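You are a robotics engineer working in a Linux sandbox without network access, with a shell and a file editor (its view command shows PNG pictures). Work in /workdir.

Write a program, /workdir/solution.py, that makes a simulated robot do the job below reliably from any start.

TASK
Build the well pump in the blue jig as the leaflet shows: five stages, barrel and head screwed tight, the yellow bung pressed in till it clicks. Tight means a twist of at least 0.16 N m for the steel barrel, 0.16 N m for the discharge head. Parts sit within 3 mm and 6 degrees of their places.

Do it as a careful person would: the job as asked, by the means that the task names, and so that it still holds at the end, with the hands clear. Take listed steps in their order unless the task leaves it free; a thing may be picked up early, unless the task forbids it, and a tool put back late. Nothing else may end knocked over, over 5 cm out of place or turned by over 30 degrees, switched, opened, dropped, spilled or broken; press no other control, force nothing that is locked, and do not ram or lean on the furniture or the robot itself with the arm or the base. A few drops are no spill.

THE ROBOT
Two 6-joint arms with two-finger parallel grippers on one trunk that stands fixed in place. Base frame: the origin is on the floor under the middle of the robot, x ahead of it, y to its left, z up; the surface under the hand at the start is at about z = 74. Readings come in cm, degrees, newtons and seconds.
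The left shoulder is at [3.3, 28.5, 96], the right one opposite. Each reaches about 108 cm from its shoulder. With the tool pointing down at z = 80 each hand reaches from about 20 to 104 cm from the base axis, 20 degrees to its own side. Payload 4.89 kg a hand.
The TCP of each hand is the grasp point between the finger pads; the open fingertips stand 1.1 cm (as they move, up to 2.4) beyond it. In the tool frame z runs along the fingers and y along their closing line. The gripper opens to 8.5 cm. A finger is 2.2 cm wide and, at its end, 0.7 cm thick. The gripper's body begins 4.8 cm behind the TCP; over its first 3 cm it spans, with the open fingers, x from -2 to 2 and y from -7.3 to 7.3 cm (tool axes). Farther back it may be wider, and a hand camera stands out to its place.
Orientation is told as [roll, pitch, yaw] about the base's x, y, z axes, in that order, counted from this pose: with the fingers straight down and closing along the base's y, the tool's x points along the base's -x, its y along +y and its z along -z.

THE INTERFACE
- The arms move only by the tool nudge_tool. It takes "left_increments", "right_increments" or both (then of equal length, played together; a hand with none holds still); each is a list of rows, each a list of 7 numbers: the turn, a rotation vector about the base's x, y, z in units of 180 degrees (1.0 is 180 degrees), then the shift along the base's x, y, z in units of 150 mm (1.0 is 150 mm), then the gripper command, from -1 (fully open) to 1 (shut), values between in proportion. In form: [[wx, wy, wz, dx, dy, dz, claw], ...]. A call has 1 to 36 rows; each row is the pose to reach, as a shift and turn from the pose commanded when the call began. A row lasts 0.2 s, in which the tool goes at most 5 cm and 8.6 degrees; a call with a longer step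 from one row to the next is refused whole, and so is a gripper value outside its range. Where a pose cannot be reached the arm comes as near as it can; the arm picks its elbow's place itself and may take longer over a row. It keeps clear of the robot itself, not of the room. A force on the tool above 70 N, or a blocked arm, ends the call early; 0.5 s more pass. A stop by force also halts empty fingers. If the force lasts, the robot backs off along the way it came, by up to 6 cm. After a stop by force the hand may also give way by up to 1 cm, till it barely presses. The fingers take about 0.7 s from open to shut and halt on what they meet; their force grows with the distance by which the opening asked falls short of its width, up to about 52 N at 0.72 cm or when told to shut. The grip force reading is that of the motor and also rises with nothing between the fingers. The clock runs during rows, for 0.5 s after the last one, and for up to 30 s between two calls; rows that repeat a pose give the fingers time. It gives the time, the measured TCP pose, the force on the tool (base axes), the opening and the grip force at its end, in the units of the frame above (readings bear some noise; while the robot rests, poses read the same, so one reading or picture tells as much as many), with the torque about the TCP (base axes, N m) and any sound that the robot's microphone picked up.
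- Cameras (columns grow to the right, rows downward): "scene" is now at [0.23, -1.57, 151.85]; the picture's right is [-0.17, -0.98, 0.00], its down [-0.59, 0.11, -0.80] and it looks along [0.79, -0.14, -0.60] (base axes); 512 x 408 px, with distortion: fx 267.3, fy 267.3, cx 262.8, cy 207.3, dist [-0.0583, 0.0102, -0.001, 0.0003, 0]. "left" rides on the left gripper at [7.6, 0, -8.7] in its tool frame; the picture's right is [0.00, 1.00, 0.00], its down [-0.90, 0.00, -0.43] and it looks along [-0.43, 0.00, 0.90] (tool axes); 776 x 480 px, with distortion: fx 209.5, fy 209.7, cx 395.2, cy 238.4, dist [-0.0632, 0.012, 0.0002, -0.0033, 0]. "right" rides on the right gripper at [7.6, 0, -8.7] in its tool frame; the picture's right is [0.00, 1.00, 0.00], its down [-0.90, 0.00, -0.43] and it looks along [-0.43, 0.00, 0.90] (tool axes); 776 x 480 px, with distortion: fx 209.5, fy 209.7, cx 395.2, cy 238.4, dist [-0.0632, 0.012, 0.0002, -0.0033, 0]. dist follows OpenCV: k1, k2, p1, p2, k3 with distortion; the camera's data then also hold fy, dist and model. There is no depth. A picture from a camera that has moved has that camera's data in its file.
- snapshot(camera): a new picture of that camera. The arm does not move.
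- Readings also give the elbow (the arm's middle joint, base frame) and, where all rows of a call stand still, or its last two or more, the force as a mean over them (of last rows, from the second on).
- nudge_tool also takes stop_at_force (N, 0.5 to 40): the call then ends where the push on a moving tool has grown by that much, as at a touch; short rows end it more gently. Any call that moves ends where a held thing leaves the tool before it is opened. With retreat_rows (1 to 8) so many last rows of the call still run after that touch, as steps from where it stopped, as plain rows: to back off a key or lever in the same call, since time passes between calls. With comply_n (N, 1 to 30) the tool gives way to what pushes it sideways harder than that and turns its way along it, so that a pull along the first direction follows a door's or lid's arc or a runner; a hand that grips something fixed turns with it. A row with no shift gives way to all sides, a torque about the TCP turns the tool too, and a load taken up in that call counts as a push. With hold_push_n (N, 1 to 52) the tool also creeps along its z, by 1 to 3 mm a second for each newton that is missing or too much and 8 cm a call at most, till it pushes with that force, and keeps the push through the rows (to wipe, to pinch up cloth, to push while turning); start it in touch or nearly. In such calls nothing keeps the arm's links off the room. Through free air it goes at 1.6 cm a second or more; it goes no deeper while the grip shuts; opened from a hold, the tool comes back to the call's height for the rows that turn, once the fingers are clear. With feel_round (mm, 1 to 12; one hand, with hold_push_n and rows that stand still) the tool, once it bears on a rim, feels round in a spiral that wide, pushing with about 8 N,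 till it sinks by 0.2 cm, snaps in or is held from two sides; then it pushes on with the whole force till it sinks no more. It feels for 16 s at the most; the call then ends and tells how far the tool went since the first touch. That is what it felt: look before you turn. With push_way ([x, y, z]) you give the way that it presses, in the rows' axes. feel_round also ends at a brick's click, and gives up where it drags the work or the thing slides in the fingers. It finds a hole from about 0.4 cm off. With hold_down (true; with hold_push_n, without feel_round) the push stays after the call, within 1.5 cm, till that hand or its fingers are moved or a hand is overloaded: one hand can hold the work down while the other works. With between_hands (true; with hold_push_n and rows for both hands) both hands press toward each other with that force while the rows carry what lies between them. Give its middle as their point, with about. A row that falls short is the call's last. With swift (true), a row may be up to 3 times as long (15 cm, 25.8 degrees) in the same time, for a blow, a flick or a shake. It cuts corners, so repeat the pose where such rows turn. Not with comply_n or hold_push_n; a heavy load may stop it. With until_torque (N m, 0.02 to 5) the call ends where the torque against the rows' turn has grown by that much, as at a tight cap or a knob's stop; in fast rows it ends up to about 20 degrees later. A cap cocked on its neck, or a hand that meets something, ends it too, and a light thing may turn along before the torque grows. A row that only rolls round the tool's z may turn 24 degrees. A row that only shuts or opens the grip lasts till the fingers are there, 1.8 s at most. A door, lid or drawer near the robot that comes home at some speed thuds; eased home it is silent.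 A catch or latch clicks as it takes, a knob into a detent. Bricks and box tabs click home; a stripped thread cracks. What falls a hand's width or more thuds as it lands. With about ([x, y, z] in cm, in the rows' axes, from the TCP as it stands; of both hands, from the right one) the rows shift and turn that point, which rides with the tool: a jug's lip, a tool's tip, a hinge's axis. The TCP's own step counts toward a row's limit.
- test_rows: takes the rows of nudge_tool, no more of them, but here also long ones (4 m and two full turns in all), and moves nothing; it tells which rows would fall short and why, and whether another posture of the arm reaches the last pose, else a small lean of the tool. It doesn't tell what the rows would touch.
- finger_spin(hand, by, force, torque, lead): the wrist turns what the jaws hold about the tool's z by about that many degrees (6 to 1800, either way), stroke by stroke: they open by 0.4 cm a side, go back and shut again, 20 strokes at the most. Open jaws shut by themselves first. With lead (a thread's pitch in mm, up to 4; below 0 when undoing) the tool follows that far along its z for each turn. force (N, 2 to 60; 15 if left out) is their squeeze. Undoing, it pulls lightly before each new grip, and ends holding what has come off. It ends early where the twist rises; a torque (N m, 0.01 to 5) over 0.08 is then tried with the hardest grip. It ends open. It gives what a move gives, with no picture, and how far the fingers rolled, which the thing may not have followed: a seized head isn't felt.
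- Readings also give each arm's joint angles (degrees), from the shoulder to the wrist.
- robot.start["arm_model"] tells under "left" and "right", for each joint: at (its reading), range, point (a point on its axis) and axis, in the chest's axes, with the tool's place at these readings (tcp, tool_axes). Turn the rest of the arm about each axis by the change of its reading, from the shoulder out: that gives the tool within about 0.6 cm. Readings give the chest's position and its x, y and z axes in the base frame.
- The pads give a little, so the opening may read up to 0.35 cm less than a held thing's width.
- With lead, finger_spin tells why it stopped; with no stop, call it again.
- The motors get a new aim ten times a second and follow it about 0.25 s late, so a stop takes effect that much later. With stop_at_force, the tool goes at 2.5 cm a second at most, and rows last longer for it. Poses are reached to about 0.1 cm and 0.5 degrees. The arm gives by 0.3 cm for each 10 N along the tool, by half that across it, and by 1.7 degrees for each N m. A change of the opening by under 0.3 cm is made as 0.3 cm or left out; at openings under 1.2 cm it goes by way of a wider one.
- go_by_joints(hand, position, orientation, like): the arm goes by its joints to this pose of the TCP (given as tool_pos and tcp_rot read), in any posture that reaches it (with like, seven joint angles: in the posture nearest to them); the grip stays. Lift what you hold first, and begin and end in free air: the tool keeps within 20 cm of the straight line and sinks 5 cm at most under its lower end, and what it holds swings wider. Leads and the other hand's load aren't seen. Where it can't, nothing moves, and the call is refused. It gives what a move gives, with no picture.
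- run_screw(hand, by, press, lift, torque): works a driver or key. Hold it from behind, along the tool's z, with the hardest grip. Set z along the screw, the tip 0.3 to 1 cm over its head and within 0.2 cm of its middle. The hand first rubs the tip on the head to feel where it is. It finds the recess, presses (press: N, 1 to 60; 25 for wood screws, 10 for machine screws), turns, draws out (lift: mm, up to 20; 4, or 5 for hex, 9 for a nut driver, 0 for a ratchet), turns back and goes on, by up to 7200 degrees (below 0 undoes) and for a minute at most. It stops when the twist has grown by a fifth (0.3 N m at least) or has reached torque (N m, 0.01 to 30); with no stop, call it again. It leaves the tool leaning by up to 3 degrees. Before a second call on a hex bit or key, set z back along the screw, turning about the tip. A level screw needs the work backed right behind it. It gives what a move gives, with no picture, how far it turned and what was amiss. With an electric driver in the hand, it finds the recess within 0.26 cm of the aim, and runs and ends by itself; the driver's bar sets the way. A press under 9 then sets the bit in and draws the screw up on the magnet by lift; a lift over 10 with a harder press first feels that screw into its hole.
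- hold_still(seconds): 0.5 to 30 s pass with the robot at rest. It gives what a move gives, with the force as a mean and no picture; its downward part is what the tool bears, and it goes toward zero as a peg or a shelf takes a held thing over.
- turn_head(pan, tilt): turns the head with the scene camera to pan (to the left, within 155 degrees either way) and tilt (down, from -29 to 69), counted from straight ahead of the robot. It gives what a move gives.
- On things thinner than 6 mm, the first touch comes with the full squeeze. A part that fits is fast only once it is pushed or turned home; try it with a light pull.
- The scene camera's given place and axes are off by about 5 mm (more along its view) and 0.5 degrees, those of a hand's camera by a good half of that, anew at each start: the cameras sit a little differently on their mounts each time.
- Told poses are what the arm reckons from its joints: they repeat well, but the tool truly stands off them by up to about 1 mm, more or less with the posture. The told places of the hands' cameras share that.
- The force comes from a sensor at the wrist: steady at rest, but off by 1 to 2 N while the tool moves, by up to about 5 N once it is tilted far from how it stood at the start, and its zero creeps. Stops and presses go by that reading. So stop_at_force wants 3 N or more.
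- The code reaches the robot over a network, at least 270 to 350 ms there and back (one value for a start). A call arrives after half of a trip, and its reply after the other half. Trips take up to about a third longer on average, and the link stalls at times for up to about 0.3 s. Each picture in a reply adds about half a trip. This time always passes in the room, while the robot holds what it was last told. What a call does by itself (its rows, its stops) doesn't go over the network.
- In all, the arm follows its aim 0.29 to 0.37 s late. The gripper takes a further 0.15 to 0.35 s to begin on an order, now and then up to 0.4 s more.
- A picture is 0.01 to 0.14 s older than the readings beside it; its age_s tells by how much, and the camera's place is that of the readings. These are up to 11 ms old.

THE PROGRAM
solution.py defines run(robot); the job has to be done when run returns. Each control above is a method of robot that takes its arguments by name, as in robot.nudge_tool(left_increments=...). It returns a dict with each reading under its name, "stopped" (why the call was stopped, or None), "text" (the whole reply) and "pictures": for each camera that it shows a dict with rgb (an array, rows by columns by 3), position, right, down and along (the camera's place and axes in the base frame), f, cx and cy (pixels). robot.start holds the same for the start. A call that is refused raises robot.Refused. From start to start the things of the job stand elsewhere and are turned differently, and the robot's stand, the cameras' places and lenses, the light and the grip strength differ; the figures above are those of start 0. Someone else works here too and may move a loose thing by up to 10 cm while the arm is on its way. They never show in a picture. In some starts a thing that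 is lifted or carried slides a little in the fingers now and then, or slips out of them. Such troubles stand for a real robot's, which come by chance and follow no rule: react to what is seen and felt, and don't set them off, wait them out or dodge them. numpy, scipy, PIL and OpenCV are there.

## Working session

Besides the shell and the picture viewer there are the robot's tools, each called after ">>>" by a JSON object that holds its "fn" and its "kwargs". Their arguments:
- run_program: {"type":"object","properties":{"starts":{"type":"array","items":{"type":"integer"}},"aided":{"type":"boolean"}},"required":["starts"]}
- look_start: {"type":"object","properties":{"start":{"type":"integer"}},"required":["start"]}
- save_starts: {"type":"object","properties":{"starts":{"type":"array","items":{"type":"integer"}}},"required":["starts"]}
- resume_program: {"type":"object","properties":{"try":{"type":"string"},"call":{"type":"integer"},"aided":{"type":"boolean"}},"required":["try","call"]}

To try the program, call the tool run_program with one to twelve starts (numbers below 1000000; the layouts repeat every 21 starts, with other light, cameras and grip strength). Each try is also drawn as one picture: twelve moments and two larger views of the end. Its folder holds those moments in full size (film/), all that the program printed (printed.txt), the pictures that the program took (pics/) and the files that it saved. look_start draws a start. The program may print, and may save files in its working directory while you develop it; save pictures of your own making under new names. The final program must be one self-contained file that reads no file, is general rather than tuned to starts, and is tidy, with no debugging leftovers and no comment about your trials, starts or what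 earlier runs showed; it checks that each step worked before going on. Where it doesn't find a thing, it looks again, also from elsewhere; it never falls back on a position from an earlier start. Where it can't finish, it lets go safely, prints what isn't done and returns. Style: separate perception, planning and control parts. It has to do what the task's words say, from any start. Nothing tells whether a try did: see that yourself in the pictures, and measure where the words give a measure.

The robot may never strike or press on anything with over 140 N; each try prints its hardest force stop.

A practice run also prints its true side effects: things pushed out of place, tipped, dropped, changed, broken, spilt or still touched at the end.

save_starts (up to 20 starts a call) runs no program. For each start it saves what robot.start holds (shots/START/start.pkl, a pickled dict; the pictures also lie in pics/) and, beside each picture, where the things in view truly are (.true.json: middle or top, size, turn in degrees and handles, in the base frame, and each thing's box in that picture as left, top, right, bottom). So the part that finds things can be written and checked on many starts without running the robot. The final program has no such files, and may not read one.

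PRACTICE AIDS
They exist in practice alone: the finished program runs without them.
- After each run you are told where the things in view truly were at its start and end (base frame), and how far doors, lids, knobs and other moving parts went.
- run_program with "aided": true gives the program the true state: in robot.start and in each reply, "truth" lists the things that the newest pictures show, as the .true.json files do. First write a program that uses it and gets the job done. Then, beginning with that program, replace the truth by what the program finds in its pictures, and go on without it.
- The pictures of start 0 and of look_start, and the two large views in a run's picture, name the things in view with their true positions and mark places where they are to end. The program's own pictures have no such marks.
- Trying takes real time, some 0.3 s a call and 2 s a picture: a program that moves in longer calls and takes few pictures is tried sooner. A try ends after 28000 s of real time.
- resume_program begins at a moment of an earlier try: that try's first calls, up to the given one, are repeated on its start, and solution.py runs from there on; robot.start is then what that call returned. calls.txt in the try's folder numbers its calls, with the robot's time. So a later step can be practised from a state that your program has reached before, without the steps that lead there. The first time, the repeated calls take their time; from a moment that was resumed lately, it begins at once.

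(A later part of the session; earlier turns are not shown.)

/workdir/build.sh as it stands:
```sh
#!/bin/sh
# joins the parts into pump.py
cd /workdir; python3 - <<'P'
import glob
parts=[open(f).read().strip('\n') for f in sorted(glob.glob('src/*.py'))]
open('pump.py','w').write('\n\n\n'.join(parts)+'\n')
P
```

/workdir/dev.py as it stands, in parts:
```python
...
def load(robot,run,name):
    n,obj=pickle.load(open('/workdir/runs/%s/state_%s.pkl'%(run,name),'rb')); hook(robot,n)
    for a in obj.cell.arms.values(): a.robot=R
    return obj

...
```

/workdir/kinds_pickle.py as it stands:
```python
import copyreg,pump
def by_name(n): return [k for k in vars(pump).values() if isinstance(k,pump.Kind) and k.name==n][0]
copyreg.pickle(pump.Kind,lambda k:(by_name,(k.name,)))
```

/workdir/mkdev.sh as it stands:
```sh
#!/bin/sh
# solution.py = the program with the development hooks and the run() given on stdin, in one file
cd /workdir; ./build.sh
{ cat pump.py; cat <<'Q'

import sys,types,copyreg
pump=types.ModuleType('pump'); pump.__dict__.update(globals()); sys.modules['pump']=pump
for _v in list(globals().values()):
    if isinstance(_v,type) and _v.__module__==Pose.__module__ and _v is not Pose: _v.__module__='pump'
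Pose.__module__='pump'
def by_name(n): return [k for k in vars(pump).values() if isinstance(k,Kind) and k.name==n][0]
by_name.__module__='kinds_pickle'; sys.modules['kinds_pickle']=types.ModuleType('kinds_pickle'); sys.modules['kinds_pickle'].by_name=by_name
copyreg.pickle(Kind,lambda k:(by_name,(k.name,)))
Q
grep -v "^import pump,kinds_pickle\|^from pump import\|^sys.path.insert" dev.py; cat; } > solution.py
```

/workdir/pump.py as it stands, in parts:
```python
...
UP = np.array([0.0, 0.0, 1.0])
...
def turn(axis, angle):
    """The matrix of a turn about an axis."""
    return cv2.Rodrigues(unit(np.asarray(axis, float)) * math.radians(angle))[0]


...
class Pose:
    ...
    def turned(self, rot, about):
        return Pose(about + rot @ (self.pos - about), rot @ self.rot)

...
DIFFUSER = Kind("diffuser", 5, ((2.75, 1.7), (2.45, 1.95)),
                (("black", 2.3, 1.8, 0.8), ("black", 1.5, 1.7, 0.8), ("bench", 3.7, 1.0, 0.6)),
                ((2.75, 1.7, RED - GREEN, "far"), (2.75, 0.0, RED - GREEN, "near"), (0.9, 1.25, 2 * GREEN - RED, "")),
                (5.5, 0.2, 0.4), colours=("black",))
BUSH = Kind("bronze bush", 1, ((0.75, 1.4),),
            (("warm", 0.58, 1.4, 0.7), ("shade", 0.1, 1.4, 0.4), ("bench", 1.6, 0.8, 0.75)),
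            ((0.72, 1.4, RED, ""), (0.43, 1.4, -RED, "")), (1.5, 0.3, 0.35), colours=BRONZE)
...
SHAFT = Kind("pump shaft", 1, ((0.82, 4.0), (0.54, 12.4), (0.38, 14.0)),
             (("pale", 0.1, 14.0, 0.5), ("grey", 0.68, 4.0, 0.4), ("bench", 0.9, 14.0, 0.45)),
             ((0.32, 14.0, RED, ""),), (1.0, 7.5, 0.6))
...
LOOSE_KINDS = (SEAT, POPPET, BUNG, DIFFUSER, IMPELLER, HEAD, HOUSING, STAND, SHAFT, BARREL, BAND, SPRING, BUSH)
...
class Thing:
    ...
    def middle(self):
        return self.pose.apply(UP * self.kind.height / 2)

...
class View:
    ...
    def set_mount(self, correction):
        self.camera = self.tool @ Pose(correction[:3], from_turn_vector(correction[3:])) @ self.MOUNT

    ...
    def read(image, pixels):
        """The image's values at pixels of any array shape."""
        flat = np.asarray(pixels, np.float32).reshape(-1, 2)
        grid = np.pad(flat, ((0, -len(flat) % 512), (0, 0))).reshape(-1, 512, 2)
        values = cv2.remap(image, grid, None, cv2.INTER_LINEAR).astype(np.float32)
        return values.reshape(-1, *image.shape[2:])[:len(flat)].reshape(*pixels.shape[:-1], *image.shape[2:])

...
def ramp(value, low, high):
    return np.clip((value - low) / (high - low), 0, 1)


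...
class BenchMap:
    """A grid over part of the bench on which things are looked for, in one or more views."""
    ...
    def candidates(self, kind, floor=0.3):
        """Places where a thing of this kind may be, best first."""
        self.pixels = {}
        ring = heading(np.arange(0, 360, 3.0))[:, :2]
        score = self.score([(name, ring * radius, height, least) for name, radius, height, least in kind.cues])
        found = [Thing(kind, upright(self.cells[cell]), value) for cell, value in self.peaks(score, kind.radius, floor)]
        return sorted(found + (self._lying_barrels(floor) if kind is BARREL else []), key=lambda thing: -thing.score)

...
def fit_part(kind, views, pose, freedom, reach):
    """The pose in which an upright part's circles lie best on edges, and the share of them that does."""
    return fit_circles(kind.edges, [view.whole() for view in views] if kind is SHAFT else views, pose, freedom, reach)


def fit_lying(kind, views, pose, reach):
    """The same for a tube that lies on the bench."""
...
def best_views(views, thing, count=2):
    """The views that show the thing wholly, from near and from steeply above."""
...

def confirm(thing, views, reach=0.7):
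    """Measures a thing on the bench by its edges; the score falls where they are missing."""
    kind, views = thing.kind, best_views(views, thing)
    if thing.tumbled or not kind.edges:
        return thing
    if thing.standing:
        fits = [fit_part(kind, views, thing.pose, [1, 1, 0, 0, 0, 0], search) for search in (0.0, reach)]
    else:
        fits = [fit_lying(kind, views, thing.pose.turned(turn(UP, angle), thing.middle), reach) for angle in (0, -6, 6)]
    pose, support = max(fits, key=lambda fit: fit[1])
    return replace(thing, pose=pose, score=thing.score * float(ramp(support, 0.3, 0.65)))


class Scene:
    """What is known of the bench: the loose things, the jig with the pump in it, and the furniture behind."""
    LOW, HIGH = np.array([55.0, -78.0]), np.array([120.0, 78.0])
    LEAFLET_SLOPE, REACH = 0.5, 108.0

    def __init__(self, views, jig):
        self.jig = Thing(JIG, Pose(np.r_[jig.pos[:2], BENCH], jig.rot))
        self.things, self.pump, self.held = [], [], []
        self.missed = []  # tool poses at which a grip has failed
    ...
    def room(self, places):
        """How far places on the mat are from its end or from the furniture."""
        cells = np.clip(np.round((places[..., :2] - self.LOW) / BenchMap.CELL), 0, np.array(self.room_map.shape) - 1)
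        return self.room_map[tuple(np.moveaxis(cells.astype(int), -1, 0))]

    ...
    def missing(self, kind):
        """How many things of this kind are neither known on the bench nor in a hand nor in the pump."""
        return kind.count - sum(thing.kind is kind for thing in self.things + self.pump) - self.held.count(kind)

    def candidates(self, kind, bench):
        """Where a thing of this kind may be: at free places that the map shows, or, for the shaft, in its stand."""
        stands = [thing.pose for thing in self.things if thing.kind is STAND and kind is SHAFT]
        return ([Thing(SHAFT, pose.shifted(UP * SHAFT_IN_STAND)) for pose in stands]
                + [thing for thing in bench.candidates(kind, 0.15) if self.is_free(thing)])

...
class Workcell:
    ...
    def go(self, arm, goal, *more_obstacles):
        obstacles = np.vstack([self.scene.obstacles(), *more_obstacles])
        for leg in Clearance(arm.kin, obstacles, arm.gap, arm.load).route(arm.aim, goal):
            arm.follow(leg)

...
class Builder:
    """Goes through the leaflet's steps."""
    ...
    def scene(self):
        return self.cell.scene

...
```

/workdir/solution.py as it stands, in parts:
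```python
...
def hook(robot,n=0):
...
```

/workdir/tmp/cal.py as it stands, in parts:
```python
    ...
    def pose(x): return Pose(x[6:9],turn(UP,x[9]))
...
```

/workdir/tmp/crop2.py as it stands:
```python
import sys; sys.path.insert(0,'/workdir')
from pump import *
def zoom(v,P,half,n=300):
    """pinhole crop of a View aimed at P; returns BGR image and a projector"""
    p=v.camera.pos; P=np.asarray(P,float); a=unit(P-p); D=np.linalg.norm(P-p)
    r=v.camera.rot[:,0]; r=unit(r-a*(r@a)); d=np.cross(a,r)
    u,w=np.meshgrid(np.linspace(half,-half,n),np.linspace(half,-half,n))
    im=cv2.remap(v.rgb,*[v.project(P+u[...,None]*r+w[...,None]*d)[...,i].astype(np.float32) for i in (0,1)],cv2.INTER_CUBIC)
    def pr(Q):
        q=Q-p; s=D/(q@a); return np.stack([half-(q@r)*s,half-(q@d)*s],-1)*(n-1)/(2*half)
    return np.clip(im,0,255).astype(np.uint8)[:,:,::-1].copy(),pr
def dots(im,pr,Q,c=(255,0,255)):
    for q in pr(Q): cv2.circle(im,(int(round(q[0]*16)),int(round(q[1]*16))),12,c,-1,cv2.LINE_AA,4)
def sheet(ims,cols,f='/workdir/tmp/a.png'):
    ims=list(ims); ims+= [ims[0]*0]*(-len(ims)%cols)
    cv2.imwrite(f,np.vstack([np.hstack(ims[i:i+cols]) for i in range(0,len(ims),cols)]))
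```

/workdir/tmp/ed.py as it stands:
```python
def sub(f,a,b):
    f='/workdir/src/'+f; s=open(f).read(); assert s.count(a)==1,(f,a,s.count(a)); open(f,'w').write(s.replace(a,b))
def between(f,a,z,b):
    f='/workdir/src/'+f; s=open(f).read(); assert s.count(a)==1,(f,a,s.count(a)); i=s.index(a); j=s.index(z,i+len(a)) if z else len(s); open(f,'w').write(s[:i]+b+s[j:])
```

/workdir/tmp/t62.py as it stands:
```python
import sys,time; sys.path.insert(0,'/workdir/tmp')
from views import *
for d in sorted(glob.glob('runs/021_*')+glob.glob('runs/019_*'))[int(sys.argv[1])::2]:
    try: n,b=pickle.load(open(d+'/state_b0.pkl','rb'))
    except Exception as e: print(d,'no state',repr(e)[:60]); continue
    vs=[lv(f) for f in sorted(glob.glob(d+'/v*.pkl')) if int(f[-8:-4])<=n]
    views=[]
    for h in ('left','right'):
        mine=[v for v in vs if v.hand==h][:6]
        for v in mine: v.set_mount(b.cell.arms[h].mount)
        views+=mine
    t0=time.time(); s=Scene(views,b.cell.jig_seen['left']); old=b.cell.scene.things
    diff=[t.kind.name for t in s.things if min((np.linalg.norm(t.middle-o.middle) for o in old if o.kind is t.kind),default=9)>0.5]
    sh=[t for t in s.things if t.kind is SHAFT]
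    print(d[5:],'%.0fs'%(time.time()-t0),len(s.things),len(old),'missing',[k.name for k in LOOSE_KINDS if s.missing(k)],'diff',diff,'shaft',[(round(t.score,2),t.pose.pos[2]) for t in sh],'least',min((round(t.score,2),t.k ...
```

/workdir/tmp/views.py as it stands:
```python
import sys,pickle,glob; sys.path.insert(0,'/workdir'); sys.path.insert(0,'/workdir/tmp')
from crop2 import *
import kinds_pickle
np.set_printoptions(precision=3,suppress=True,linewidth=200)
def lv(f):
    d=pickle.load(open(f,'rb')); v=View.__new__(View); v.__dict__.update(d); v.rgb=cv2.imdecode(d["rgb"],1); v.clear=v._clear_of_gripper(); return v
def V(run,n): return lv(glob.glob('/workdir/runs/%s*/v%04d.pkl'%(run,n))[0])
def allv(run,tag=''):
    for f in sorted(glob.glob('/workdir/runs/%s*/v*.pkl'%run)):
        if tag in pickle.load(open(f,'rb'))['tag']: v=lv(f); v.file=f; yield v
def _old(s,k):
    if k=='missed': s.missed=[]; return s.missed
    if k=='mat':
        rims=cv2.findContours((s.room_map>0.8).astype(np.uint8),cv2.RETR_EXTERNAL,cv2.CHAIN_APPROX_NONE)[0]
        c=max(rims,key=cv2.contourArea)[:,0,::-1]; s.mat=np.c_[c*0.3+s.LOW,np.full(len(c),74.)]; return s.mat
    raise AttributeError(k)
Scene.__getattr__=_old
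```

```bash
cd /workdir; cat > tmp/t69.py <<'E'
import sys,time; sys.path.insert(0,'/workdir/tmp')
from views import *
import pump
ims=[]
for d,kind in (('runs/019_start7',DIFFUSER),('runs/021_start72',BUSH),('runs/021_start65',DIFFUSER)):
    n,b=pickle.load(open(d+'/state_b0.pkl','rb'))
    vs=[lv(f) for f in sorted(glob.glob(d+'/v*.pkl')) if int(f[-8:-4])<=n]
    views=[]; T={}
    for v in vs:
        for t in v.truth or []: T[t['name'],tuple(np.round(t['centre']))]=t
    for h in ('left','right'):
        mine=[v for v in vs if v.hand==h][:6]
        for v in mine: v.set_mount(b.cell.arms[h].mount)
        views+=mine
    bench=BenchMap(views,Scene.LOW,Scene.HIGH); C=bench.candidates(kind,0.05)
    for t in T.values():
        if kind.name in t['name']:
            c=min(C,key=lambda c:np.linalg.norm(c.middle-t['centre'])); bv=best_views(views,c)
            sup=[fit_part(kind,bv,c.pose,[1,1,0,0,0,0],s)[1] for s in (0,0.7)]
            print(d,t['centre'],c.middle.round(1),'cue %.2f'%c.score,np.round(sup,2),'room',b.cell.scene.room(c.middle))
            if c.score*ramp(max(sup),.3,.65)<0.45:
                for v in bv:
                    im,pr=zoom(v,np.array(t['centre'],float),5,280); ims.append(im)
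sheet(ims,6)
E
python3 tmp/t69.py
```

```text
runs/019_start7 [97.0, -4.7, 75.0] [96.7 -4.8 75. ] cue 0.82 [0.56 0.56] room 10.5
runs/019_start7 [98.6, -22.7, 75.0] [ 98.2 -22.8  75. ] cue 0.70 [0.38 0.38] room 9.241753080449618
runs/019_start7 [73.4, -0.3, 75.0] [73.3 -0.3 75. ] cue 0.89 [0.37 0.4 ] room 12.9
runs/019_start7 [73.4, -36.6, 75.0] [ 73.3 -36.3  75. ] cue 0.92 [0.46 0.47] room 12.9
runs/019_start7 [77.8, -27.8, 75.0] [ 77.5 -27.9  75. ] cue 0.89 [0.51 0.54] room 17.099999999999998
runs/021_start72 [74.9, 28.0, 74.7] [75.1 28.2 74.7] cue 0.56 [0.39 0.39] room 14.7
runs/021_start65 [86.7, -26.0, 75.0] [ 86.5 -26.1  75. ] cue 0.91 [0.53 0.53] room 25.071098898931414
runs/021_start65 [72.4, -39.7, 75.0] [ 72.4 -39.6  75. ] cue 0.96 [0.49 0.52] room 12.0
runs/021_start65 [77.7, -21.3, 75.0] [ 77.8 -21.3  75. ] cue 0.92 [0.49 0.47] room 17.4
runs/021_start65 [89.8, -34.7, 75.0] [ 89.5 -34.5  75. ] cue 0.88 [0.49 0.54] room 24.9
runs/021_start65 [99.6, -25.6, 75.0] [ 99.4 -25.8  75. ] cue 0.81 [0.43 0.46] room 13.635981812836214
```

View /workdir/tmp/a.png

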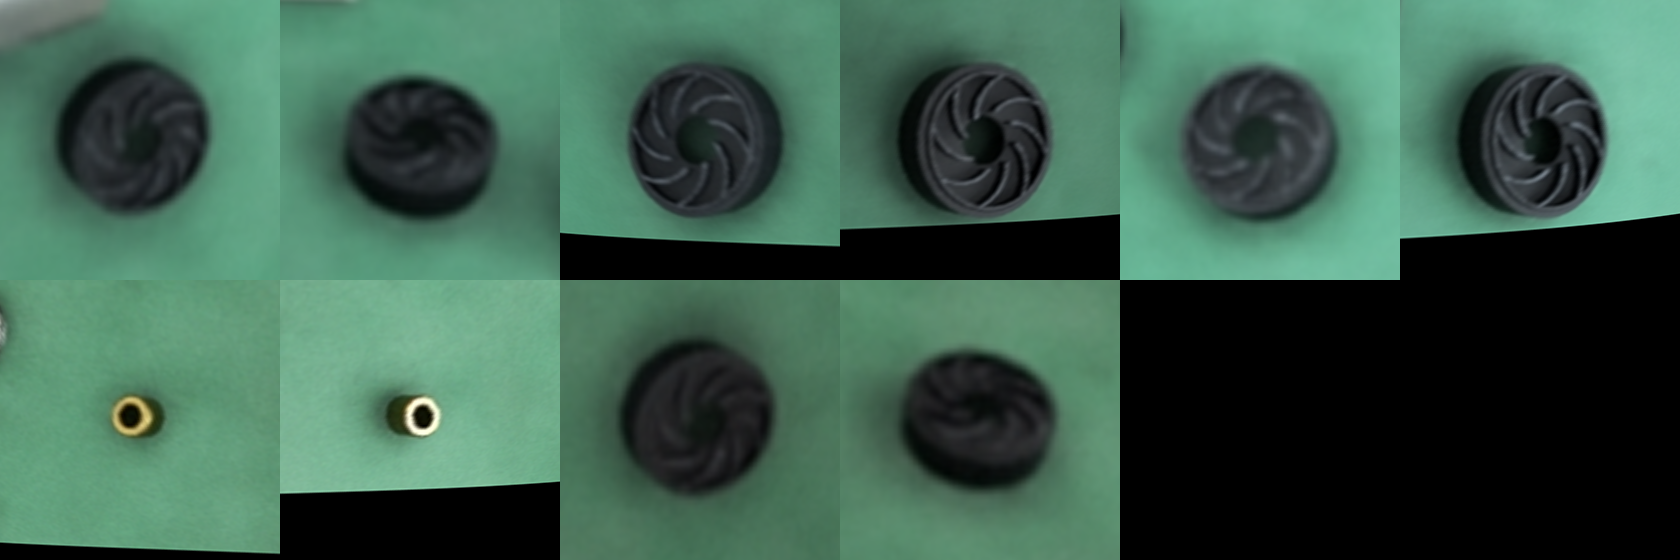

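```bash
cd /workdir; cat > tmp/t70.py <<'E'
import sys,time; sys.path.insert(0,'/workdir/tmp')
from views import *
out=[]
for d in sorted(glob.glob('runs/021_*')+glob.glob('runs/019_*')+glob.glob('runs/023_*'))[int(sys.argv[1])::2]:
    try: n,b=pickle.load(open(d+'/state_b0.pkl','rb'))
    except Exception as e: continue
    vs=[lv(f) for f in sorted(glob.glob(d+'/v*.pkl')) if int(f[-8:-4])<=n]
    views=[]; T={}
    for v in vs:
        for t in v.truth or []: T[t['name'],tuple(np.round(t['centre']))]=t
    for h in ('left','right'):
        mine=[v for v in vs if v.hand==h][:6]
        for v in mine: v.set_mount(b.cell.arms[h].mount)
        views+=mine
    bench=BenchMap(views,Scene.LOW,Scene.HIGH); s=b.cell.scene; known=list(s.things)
    for kind in LOOSE_KINDS:
        if not kind.edges or kind is SHAFT: continue
        order=LOOSE_KINDS.index(kind); s.things=[t for t in known if LOOSE_KINDS.index(t.kind)<order]
        for c in s.candidates(kind,bench):
            true=any(kind.name.split()[-1] in t['name'] and np.linalg.norm(c.middle-t['centre'])<1.5 for t in T.values()) or any(t.kind is kind and np.linalg.norm(c.middle-t.middle)<1.5 for t in known)
            one=replace(c,score=1.0)
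            out.append((d,kind.name,true,c.middle,c.score,confirm(one,views).score,[confirm(one,[v]).score for v in best_views(views,c)]))
pickle.dump(out,open('tmp/c%s.pkl'%sys.argv[1],'wb'))
E
python3 tmp/t70.py 0 & python3 tmp/t70.py 1; wait; python3 - <<'E'
import pickle,numpy as np
R=pickle.load(open('/workdir/tmp/c0.pkl','rb'))+pickle.load(open('/workdir/tmp/c1.pkl','rb'))
for k in sorted({r[1] for r in R}):
    print('%-16s'%k,end='')
    for name,f in (('cue',lambda r:r[4]),('joint',lambda r:r[4]*r[5]),('mean',lambda r:r[4]*np.mean(r[6])),('max',lambda r:r[4]*max(r[6]))):
        t=sorted(f(r) for r in R if r[1]==k and r[2]); n=sorted(f(r) for r in R if r[1]==k and not r[2]) or [0]
        print(' |',name,np.round(t[:2],2),np.round(n[-2:],2),end='')
    print()
E
```

```text
bronze bush      | cue [0.33 0.37] [0.45 0.52] | joint [0.14 0.33] [0.14 0.25] | mean [0.33 0.37] [0.16 0.27] | max [0.33 0.37] [0.3  0.52]
diffuser         | cue [0.69 0.7 ] [0.22 0.24] | joint [0.16 0.27] [0. 0.] | mean [0.34 0.36] [0. 0.] | max [0.39 0.41] [0. 0.]
discharge head   | cue [0.63 0.67] [0.33 0.38] | joint [0.63 0.67] [0. 0.] | mean [0.63 0.67] [0. 0.] | max [0.63 0.67] [0. 0.]
impeller         | cue [0.52 0.69] [0.38 0.39] | joint [0.41 0.68] [0. 0.] | mean [0.52 0.69] [0.06 0.08] | max [0.52 0.69] [0.12 0.12]
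steel barrel     | cue [0.7  0.78] [0.75 0.82] | joint [0.44 0.47] [0.   0.69] | mean [0.42 0.52] [0.06 0.66] | max [0.56 0.58] [0.13 0.69]
strainer band    | cue [0.47 0.55] [0.59 0.6 ] | joint [0.47 0.55] [0. 0.] | mean [0.47 0.55] [0.   0.01] | max [0.47 0.55] [0.   0.02]
suction housing  | cue [0.89 0.93] [0.9 0.9] | joint [0.89 0.93] [0. 0.] | mean [0.89 0.93] [0.04 0.09] | max [0.89 0.93] [0.08 0.15]
valve poppet     | cue [0.64 0.93] [0] | joint [0.64 0.83] [0] | mean [0.64 0.93] [0] | max [0.64 0.93] [0]
valve seat       | cue [0.53 0.69] [0] | joint [0.53 0.69] [0] | mean [0.53 0.69] [0] | max [0.53 0.69] [0]
valve spring     | cue [0.56 0.66] [0.53 0.55] | joint [0.3  0.61] [0. 0.] | mean [0.56 0.66] [0.04 0.07] | max [0.56 0.66] [0.07 0.13]
yellow bung      | cue [0.75 0.76] [0.46 0.54] | joint [0.6  0.75] [0. 0.] | mean [0.75 0.76] [0. 0.] | max [0.75 0.76] [0.   0.01]
```

```bash
cd /workdir; cat > tmp/ed1.py <<'E'
import sys; sys.path.insert(0,'/workdir/tmp')
from ed import *
between('c4_scene.py','def confirm(','class Scene:','''def confirm(thing, views, reach=0.7):
    """Measures a thing on the bench by its edges; the score falls where they are missing."""
    def fit(view):
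        if thing.standing:
            fits = [fit_part(kind, [view], thing.pose, [1, 1, 0, 0, 0, 0], search) for search in (0.0, reach)]
        else:
            fits = [fit_lying(kind, [view], thing.pose.turned(turn(UP, angle), thing.middle), reach) for angle in (0, -6, 6)]
        return max(fits, key=lambda found: found[1])

    kind = thing.kind
    if thing.tumbled or not kind.edges:
        return thing
    poses, supports = zip(*map(fit, best_views(views, thing)))
    return replace(thing, pose=poses[np.argmax(supports)], score=thing.score * float(ramp(np.array(supports), 0.3, 0.65).mean()))


''')
E
python3 tmp/ed1.py; ./build.sh; sed -i "s#glob.glob('runs/019_\*'))#glob.glob('runs/019_*')+glob.glob('runs/023_*'))#; s/print(d,'no state',repr(e)\[:60\]); //" tmp/t62.py; python3 tmp/t62.py 0 > tmp/o0.txt & python3 tmp/t62.py 1 > tmp/o1.txt; wait; cat tmp/o0.txt tmp/o1.txt | sed 's/, np.float64([0-9.]*)//' | cut -c1-170; python3 tmp/lint.py pump.py | tail -1
```

```text
019_start1 24s 21 20 missing [] diff ['steel barrel'] shaft [(0.81)] least (0.6, 'bronze bush')
019_start24 26s 21 21 missing [] diff [] shaft [(0.76)] least (0.47, 'diffuser')
019_start7 41s 21 19 missing [] diff ['diffuser', 'diffuser', 'steel barrel'] shaft [(1.0)] least (0.44, 'diffuser')
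021_start63 28s 21 21 missing [] diff [] shaft [(1.0)] least (0.51, 'diffuser')
021_start65 25s 21 21 missing [] diff [] shaft [(0.65)] least (0.52, 'diffuser')
021_start67 35s 21 21 missing [] diff [] shaft [(0.87)] least (0.51, 'bronze bush')
021_start69 31s 21 21 missing [] diff [] shaft [(0.81)] least (0.68, 'bronze bush')
021_start71 34s 21 21 missing [] diff [] shaft [(0.71)] least (0.41, 'diffuser')
023_start105 30s 21 21 missing [] diff [] shaft [(1.0)] least (0.52, 'impeller')
023_start107 28s 21 21 missing [] diff [] shaft [(0.76)] least (0.64, 'diffuser')
023_start109 28s 21 21 missing [] diff [] shaft [(0.92)] least (0.59, 'diffuser')
023_start111 25s 21 21 missing [] diff [] shaft [(0.81)] least (0.57, 'steel barrel')
023_start113 24s 21 21 missing [] diff [] shaft [(0.65)] least (0.52, 'diffuser')
019_start4 27s 21 21 missing [] diff [] shaft [(0.76)] least (0.58, 'diffuser')
021_start64 24s 21 21 missing [] diff [] shaft [(0.6)] least (0.57, 'bronze bush')
021_start66 29s 21 21 missing [] diff [] shaft [(0.5)] least (0.46, 'bronze bush')
021_start68 28s 21 21 missing [] diff [] shaft [(0.97)] least (0.56, 'bronze bush')
021_start70 25s 21 21 missing [] diff ['steel barrel'] shaft [(0.71)] least (0.41, 'bronze bush')
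021_start72 29s 21 21 missing [] diff [] shaft [(1.0)] least (0.56, 'bronze bush')
023_start106 29s 21 21 missing [] diff [] shaft [(0.81)] least (0.59, 'bronze bush')
023_start108 25s 21 21 missing [] diff [] shaft [(0.71)] least (0.37, 'bronze bush')
023_start110 32s 21 21 missing [] diff [] shaft [(0.76)] least (0.42, 'steel barrel')
023_start112 28s 21 21 missing [] diff [] shaft [(0.81)] least (0.58, 'bronze bush')
023_start114 28s 21 21 missing [] diff [] shaft [(0.87)] least (0.33, 'bronze bush')
long lines 0 lines 2345
```

```bash
cd /workdir; ./mkdev.sh <<'P'
def run(robot):
    go(Builder(hook(robot)))
P
python3 -c "import ast;ast.parse(open('/workdir/solution.py').read())"; cp pump.py tmp/pump_024.py; df -h /workdir | tail -1
```

```text
/dev/vda        252G   13G   69G  16% /
```

>>> {"fn": "run_program", "kwargs": {"starts": [10,11,12,13,14,15,16,17,18,19,20], "aided": false}}

```text
start 10: the simulator could not run this start; take another

start 11: the simulator could not run this start; take another

start 12: the simulator could not run this start; take another

start 13: the simulator could not run this start; take another

start 14: the simulator could not run this start; take another

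start 15: the simulator could not run this start; take another

start 16: the simulator could not run this start; take another

start 17: the simulator could not run this start; take another

start 18: the simulator could not run this start; take another

start 19: the simulator could not run this start; take another

start 20: the simulator could not run this start; take another
```

```bash
cd /workdir; ls runs | tail -4; ls -la runs/024* 2>/dev/null | head; free -g | head -2; ps aux --sort=-%mem | head -5 | cut -c1-150
```

```text
023_start111
023_start112
023_start113
023_start114
               total        used        free      shared  buff/cache   available
Mem:               3           0           3           0           0           3
USER       PID %CPU %MEM    VSZ   RSS TTY      STAT START   TIME COMMAND
root         1  0.4  0.3  68416 15208 ?        S<Ll  2026   6:34 /process_api --firecracker-init --addr 0.0.0.0:2024 --max-ws-buffer-size 32768 --bloc
agent     2826  0.0  0.1   7112  4188 ?        R    03:49   0:00 ps aux --sort=-%mem
agent      448  0.0  0.0   6100  3712 ?        Ss    2026   0:00 bash /dev/fd/3
```

>>> {"fn": "run_program", "kwargs": {"starts": [31], "aided": false}}

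```text
start 31: the program ran to its end; ended at 2005 s after 1025 calls; force stops 0; side effects: none; picture: runs/025_start31/film.png
truly, at the start (base frame, cm): suction housing middle [82.4, 22.9, 76.6], turned -31.0 degrees; strainer band middle [80.3, -4.4, 75.0], turned 62.0 degrees; pump shaft middle [94.5, 30.0, 81.4], turned -90.0 degrees; stage impeller middle [91.4, -5.3, 74.8], turned -1.0 degrees; stage diffuser middle [74.1, 10.7, 75.0], turned -48.0 degrees; stage impeller middle [80.2, 43.8, 74.8], turned 167.0 degrees; stage diffuser middle [69.4, -2.6, 75.0], turned -83.0 degrees; stage impeller middle [70.0, 19.0, 74.8], turned 178.0 degrees; stage diffuser middle [95.8, -16.0, 75.0], turned -98.0 degrees; stage impeller middle [105.0, 31.6, 74.8], turned 11.0 degrees; stage diffuser middle [83.7, -31.4, 75.0], turned -20.0 degrees; stage impeller middle [84.5, 31.5, 74.8], turned -80.0 degrees; stage diffuser middle [69.3, -27.9, 75.0], turned -49.0 degrees; valve seat middle [94.0, 41.2, 75.0], turned 95.0 degrees; valve poppet middle [74.5, 33.3, 74.9], turned 102.0 degrees; valve spring middle [71.5, 25.0, 74.8], turned -30.0 degrees
truly, at the end (base frame, cm): suction housing middle [86.0, 5.0, 77.6], turned -1.0 degrees; strainer band middle [86.0, 5.1, 77.6], turned 89.0 degrees; valve poppet middle [86.1, 5.1, 90.6], turned 84.0 degrees; valve spring middle [86.2, 5.1, 91.0], turned -43.0 degrees; steel barrel middle [86.0, 5.0, 84.8], turned 115.0 degrees; discharge head middle [86.0, 5.0, 92.0], turned 47.0 degrees; transit bung middle [86.0, 5.0, 94.5], turned -109.0 degrees
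work 14 0.80>0.22
The steel barrel does not meet its thread.
The steel barrel is tightened with 0.56 N m after 3.00 turns.
The discharge head is tightened with 0.87 N m after 3.01 turns.
BUILT
```

```bash
cd /workdir; ls runs | tail -3; grep -c . runs/025_start31/log.txt; grep "RESULT\|heard" runs/025_start31/log.txt | cut -c1-120 | tail -26; tail -4 solution.py
```

```text
023_start113
023_start114
025_start31
875
RESULT 0 suction housing left part [86.03  4.91 74.99] True []
RESULT 1 strainer band right part [86.03  4.97 76.63] True []
RESULT 2 pump shaft left part [86.06  4.92 76.2 ] True []
RESULT 3 impeller left part [86.15  4.93 80.13] True []
RESULT 4 diffuser right part [86.11  4.87 79.99] True []
RESULT 5 impeller left part [86.1   4.97 81.91] True []
RESULT 6 diffuser right part [86.04  4.87 81.71] True []
RESULT 7 impeller left part [86.15  5.   83.65] True []
RESULT 8 diffuser left part [86.09  4.9  83.58] True []
RESULT 9 impeller right part [86.18  4.86 85.2 ] True []
RESULT 10 diffuser right part [86.17  4.92 85.29] True []
RESULT 11 impeller left part [86.17  4.98 87.03] True []
RESULT 12 diffuser right part [86.23  4.92 86.91] True []
RESULT 13 bronze bush left part [86.15  4.88 88.65] True []
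RESULT 14 valve seat left part [86.26  4.79 88.72] True []
RESULT 15 valve poppet left part [86.2   4.74 89.69] True []
RESULT 16 valve spring left part [86.3   4.68 90.18] True []
RESULT 17 steel barrel left part [85.99  4.97 78.87] True []
RESULT 18 discharge head left part [86.04  4.96 90.  ] True []
   # 1016 heard: snap
RESULT 19 yellow bung right part [86.01  4.9  93.47] True []
        log(traceback.format_exc()); print('ERROR',R.n,traceback.format_exc()[-400:]); save(b,'stopped'); return
    b.finish()
def run(robot):
    go(Builder(hook(robot)))
```

View /workdir/runs/025_start31/film.png

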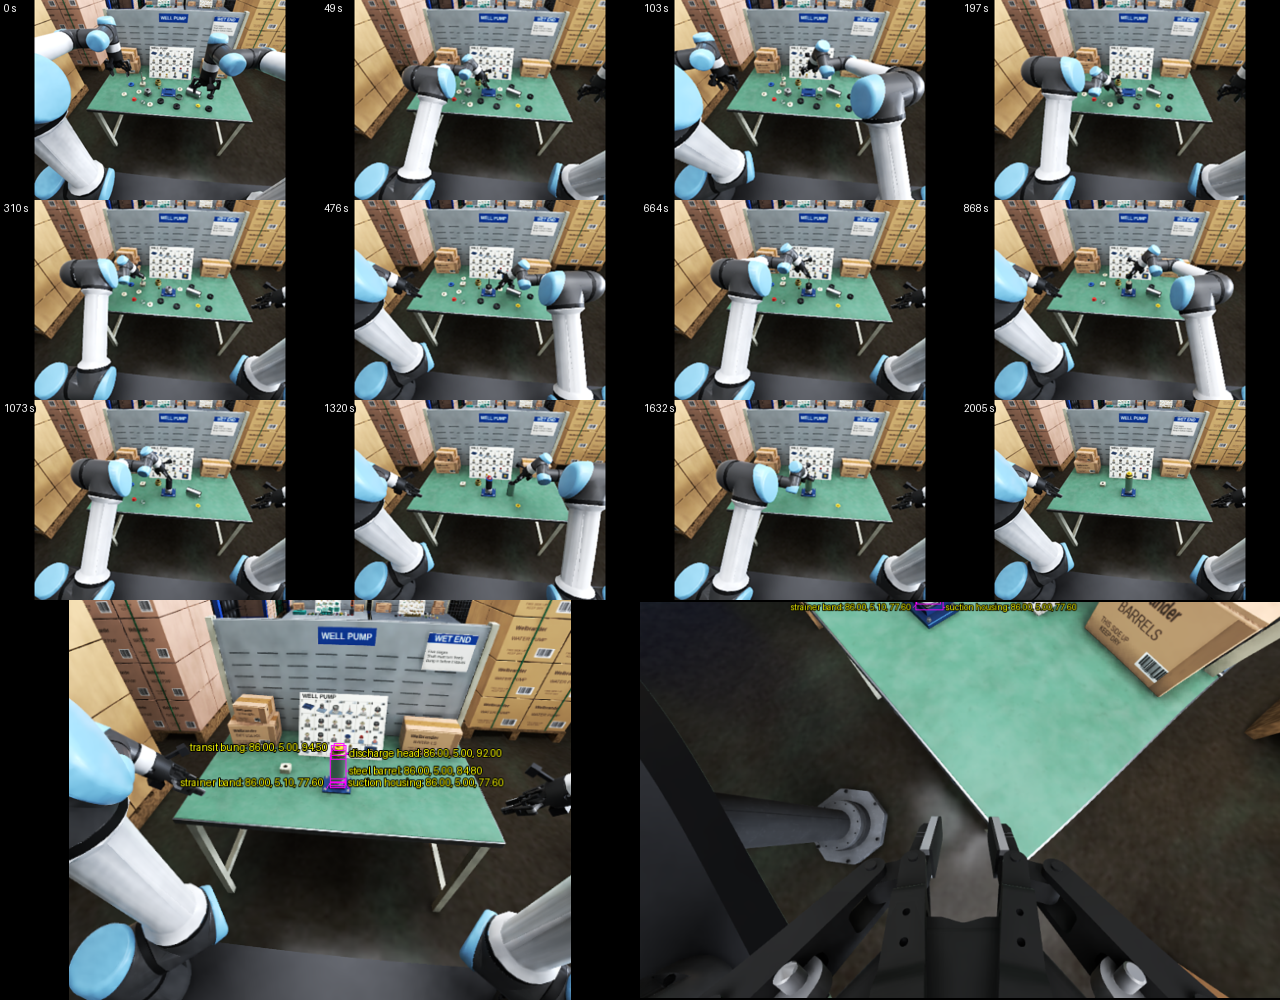

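```bash
cd /workdir; ./build.sh; cmp pump.py tmp/pump_024.py && cp pump.py solution.py; grep -n "pickle\|open(" solution.py; tail -10 solution.py
```

```text
def run(robot):
    builder = Builder(robot)
    try:
        builder.build()
        print("The pump is built.")
    except (Trouble, robot.Refused) as trouble:
        done = len(builder.scene.pump) if builder.scene else 0
        print(f"Stopped: {trouble}. Not fitted: {', '.join(step.kind.name for step in STEPS[done:])}.")
    builder.finish()
```

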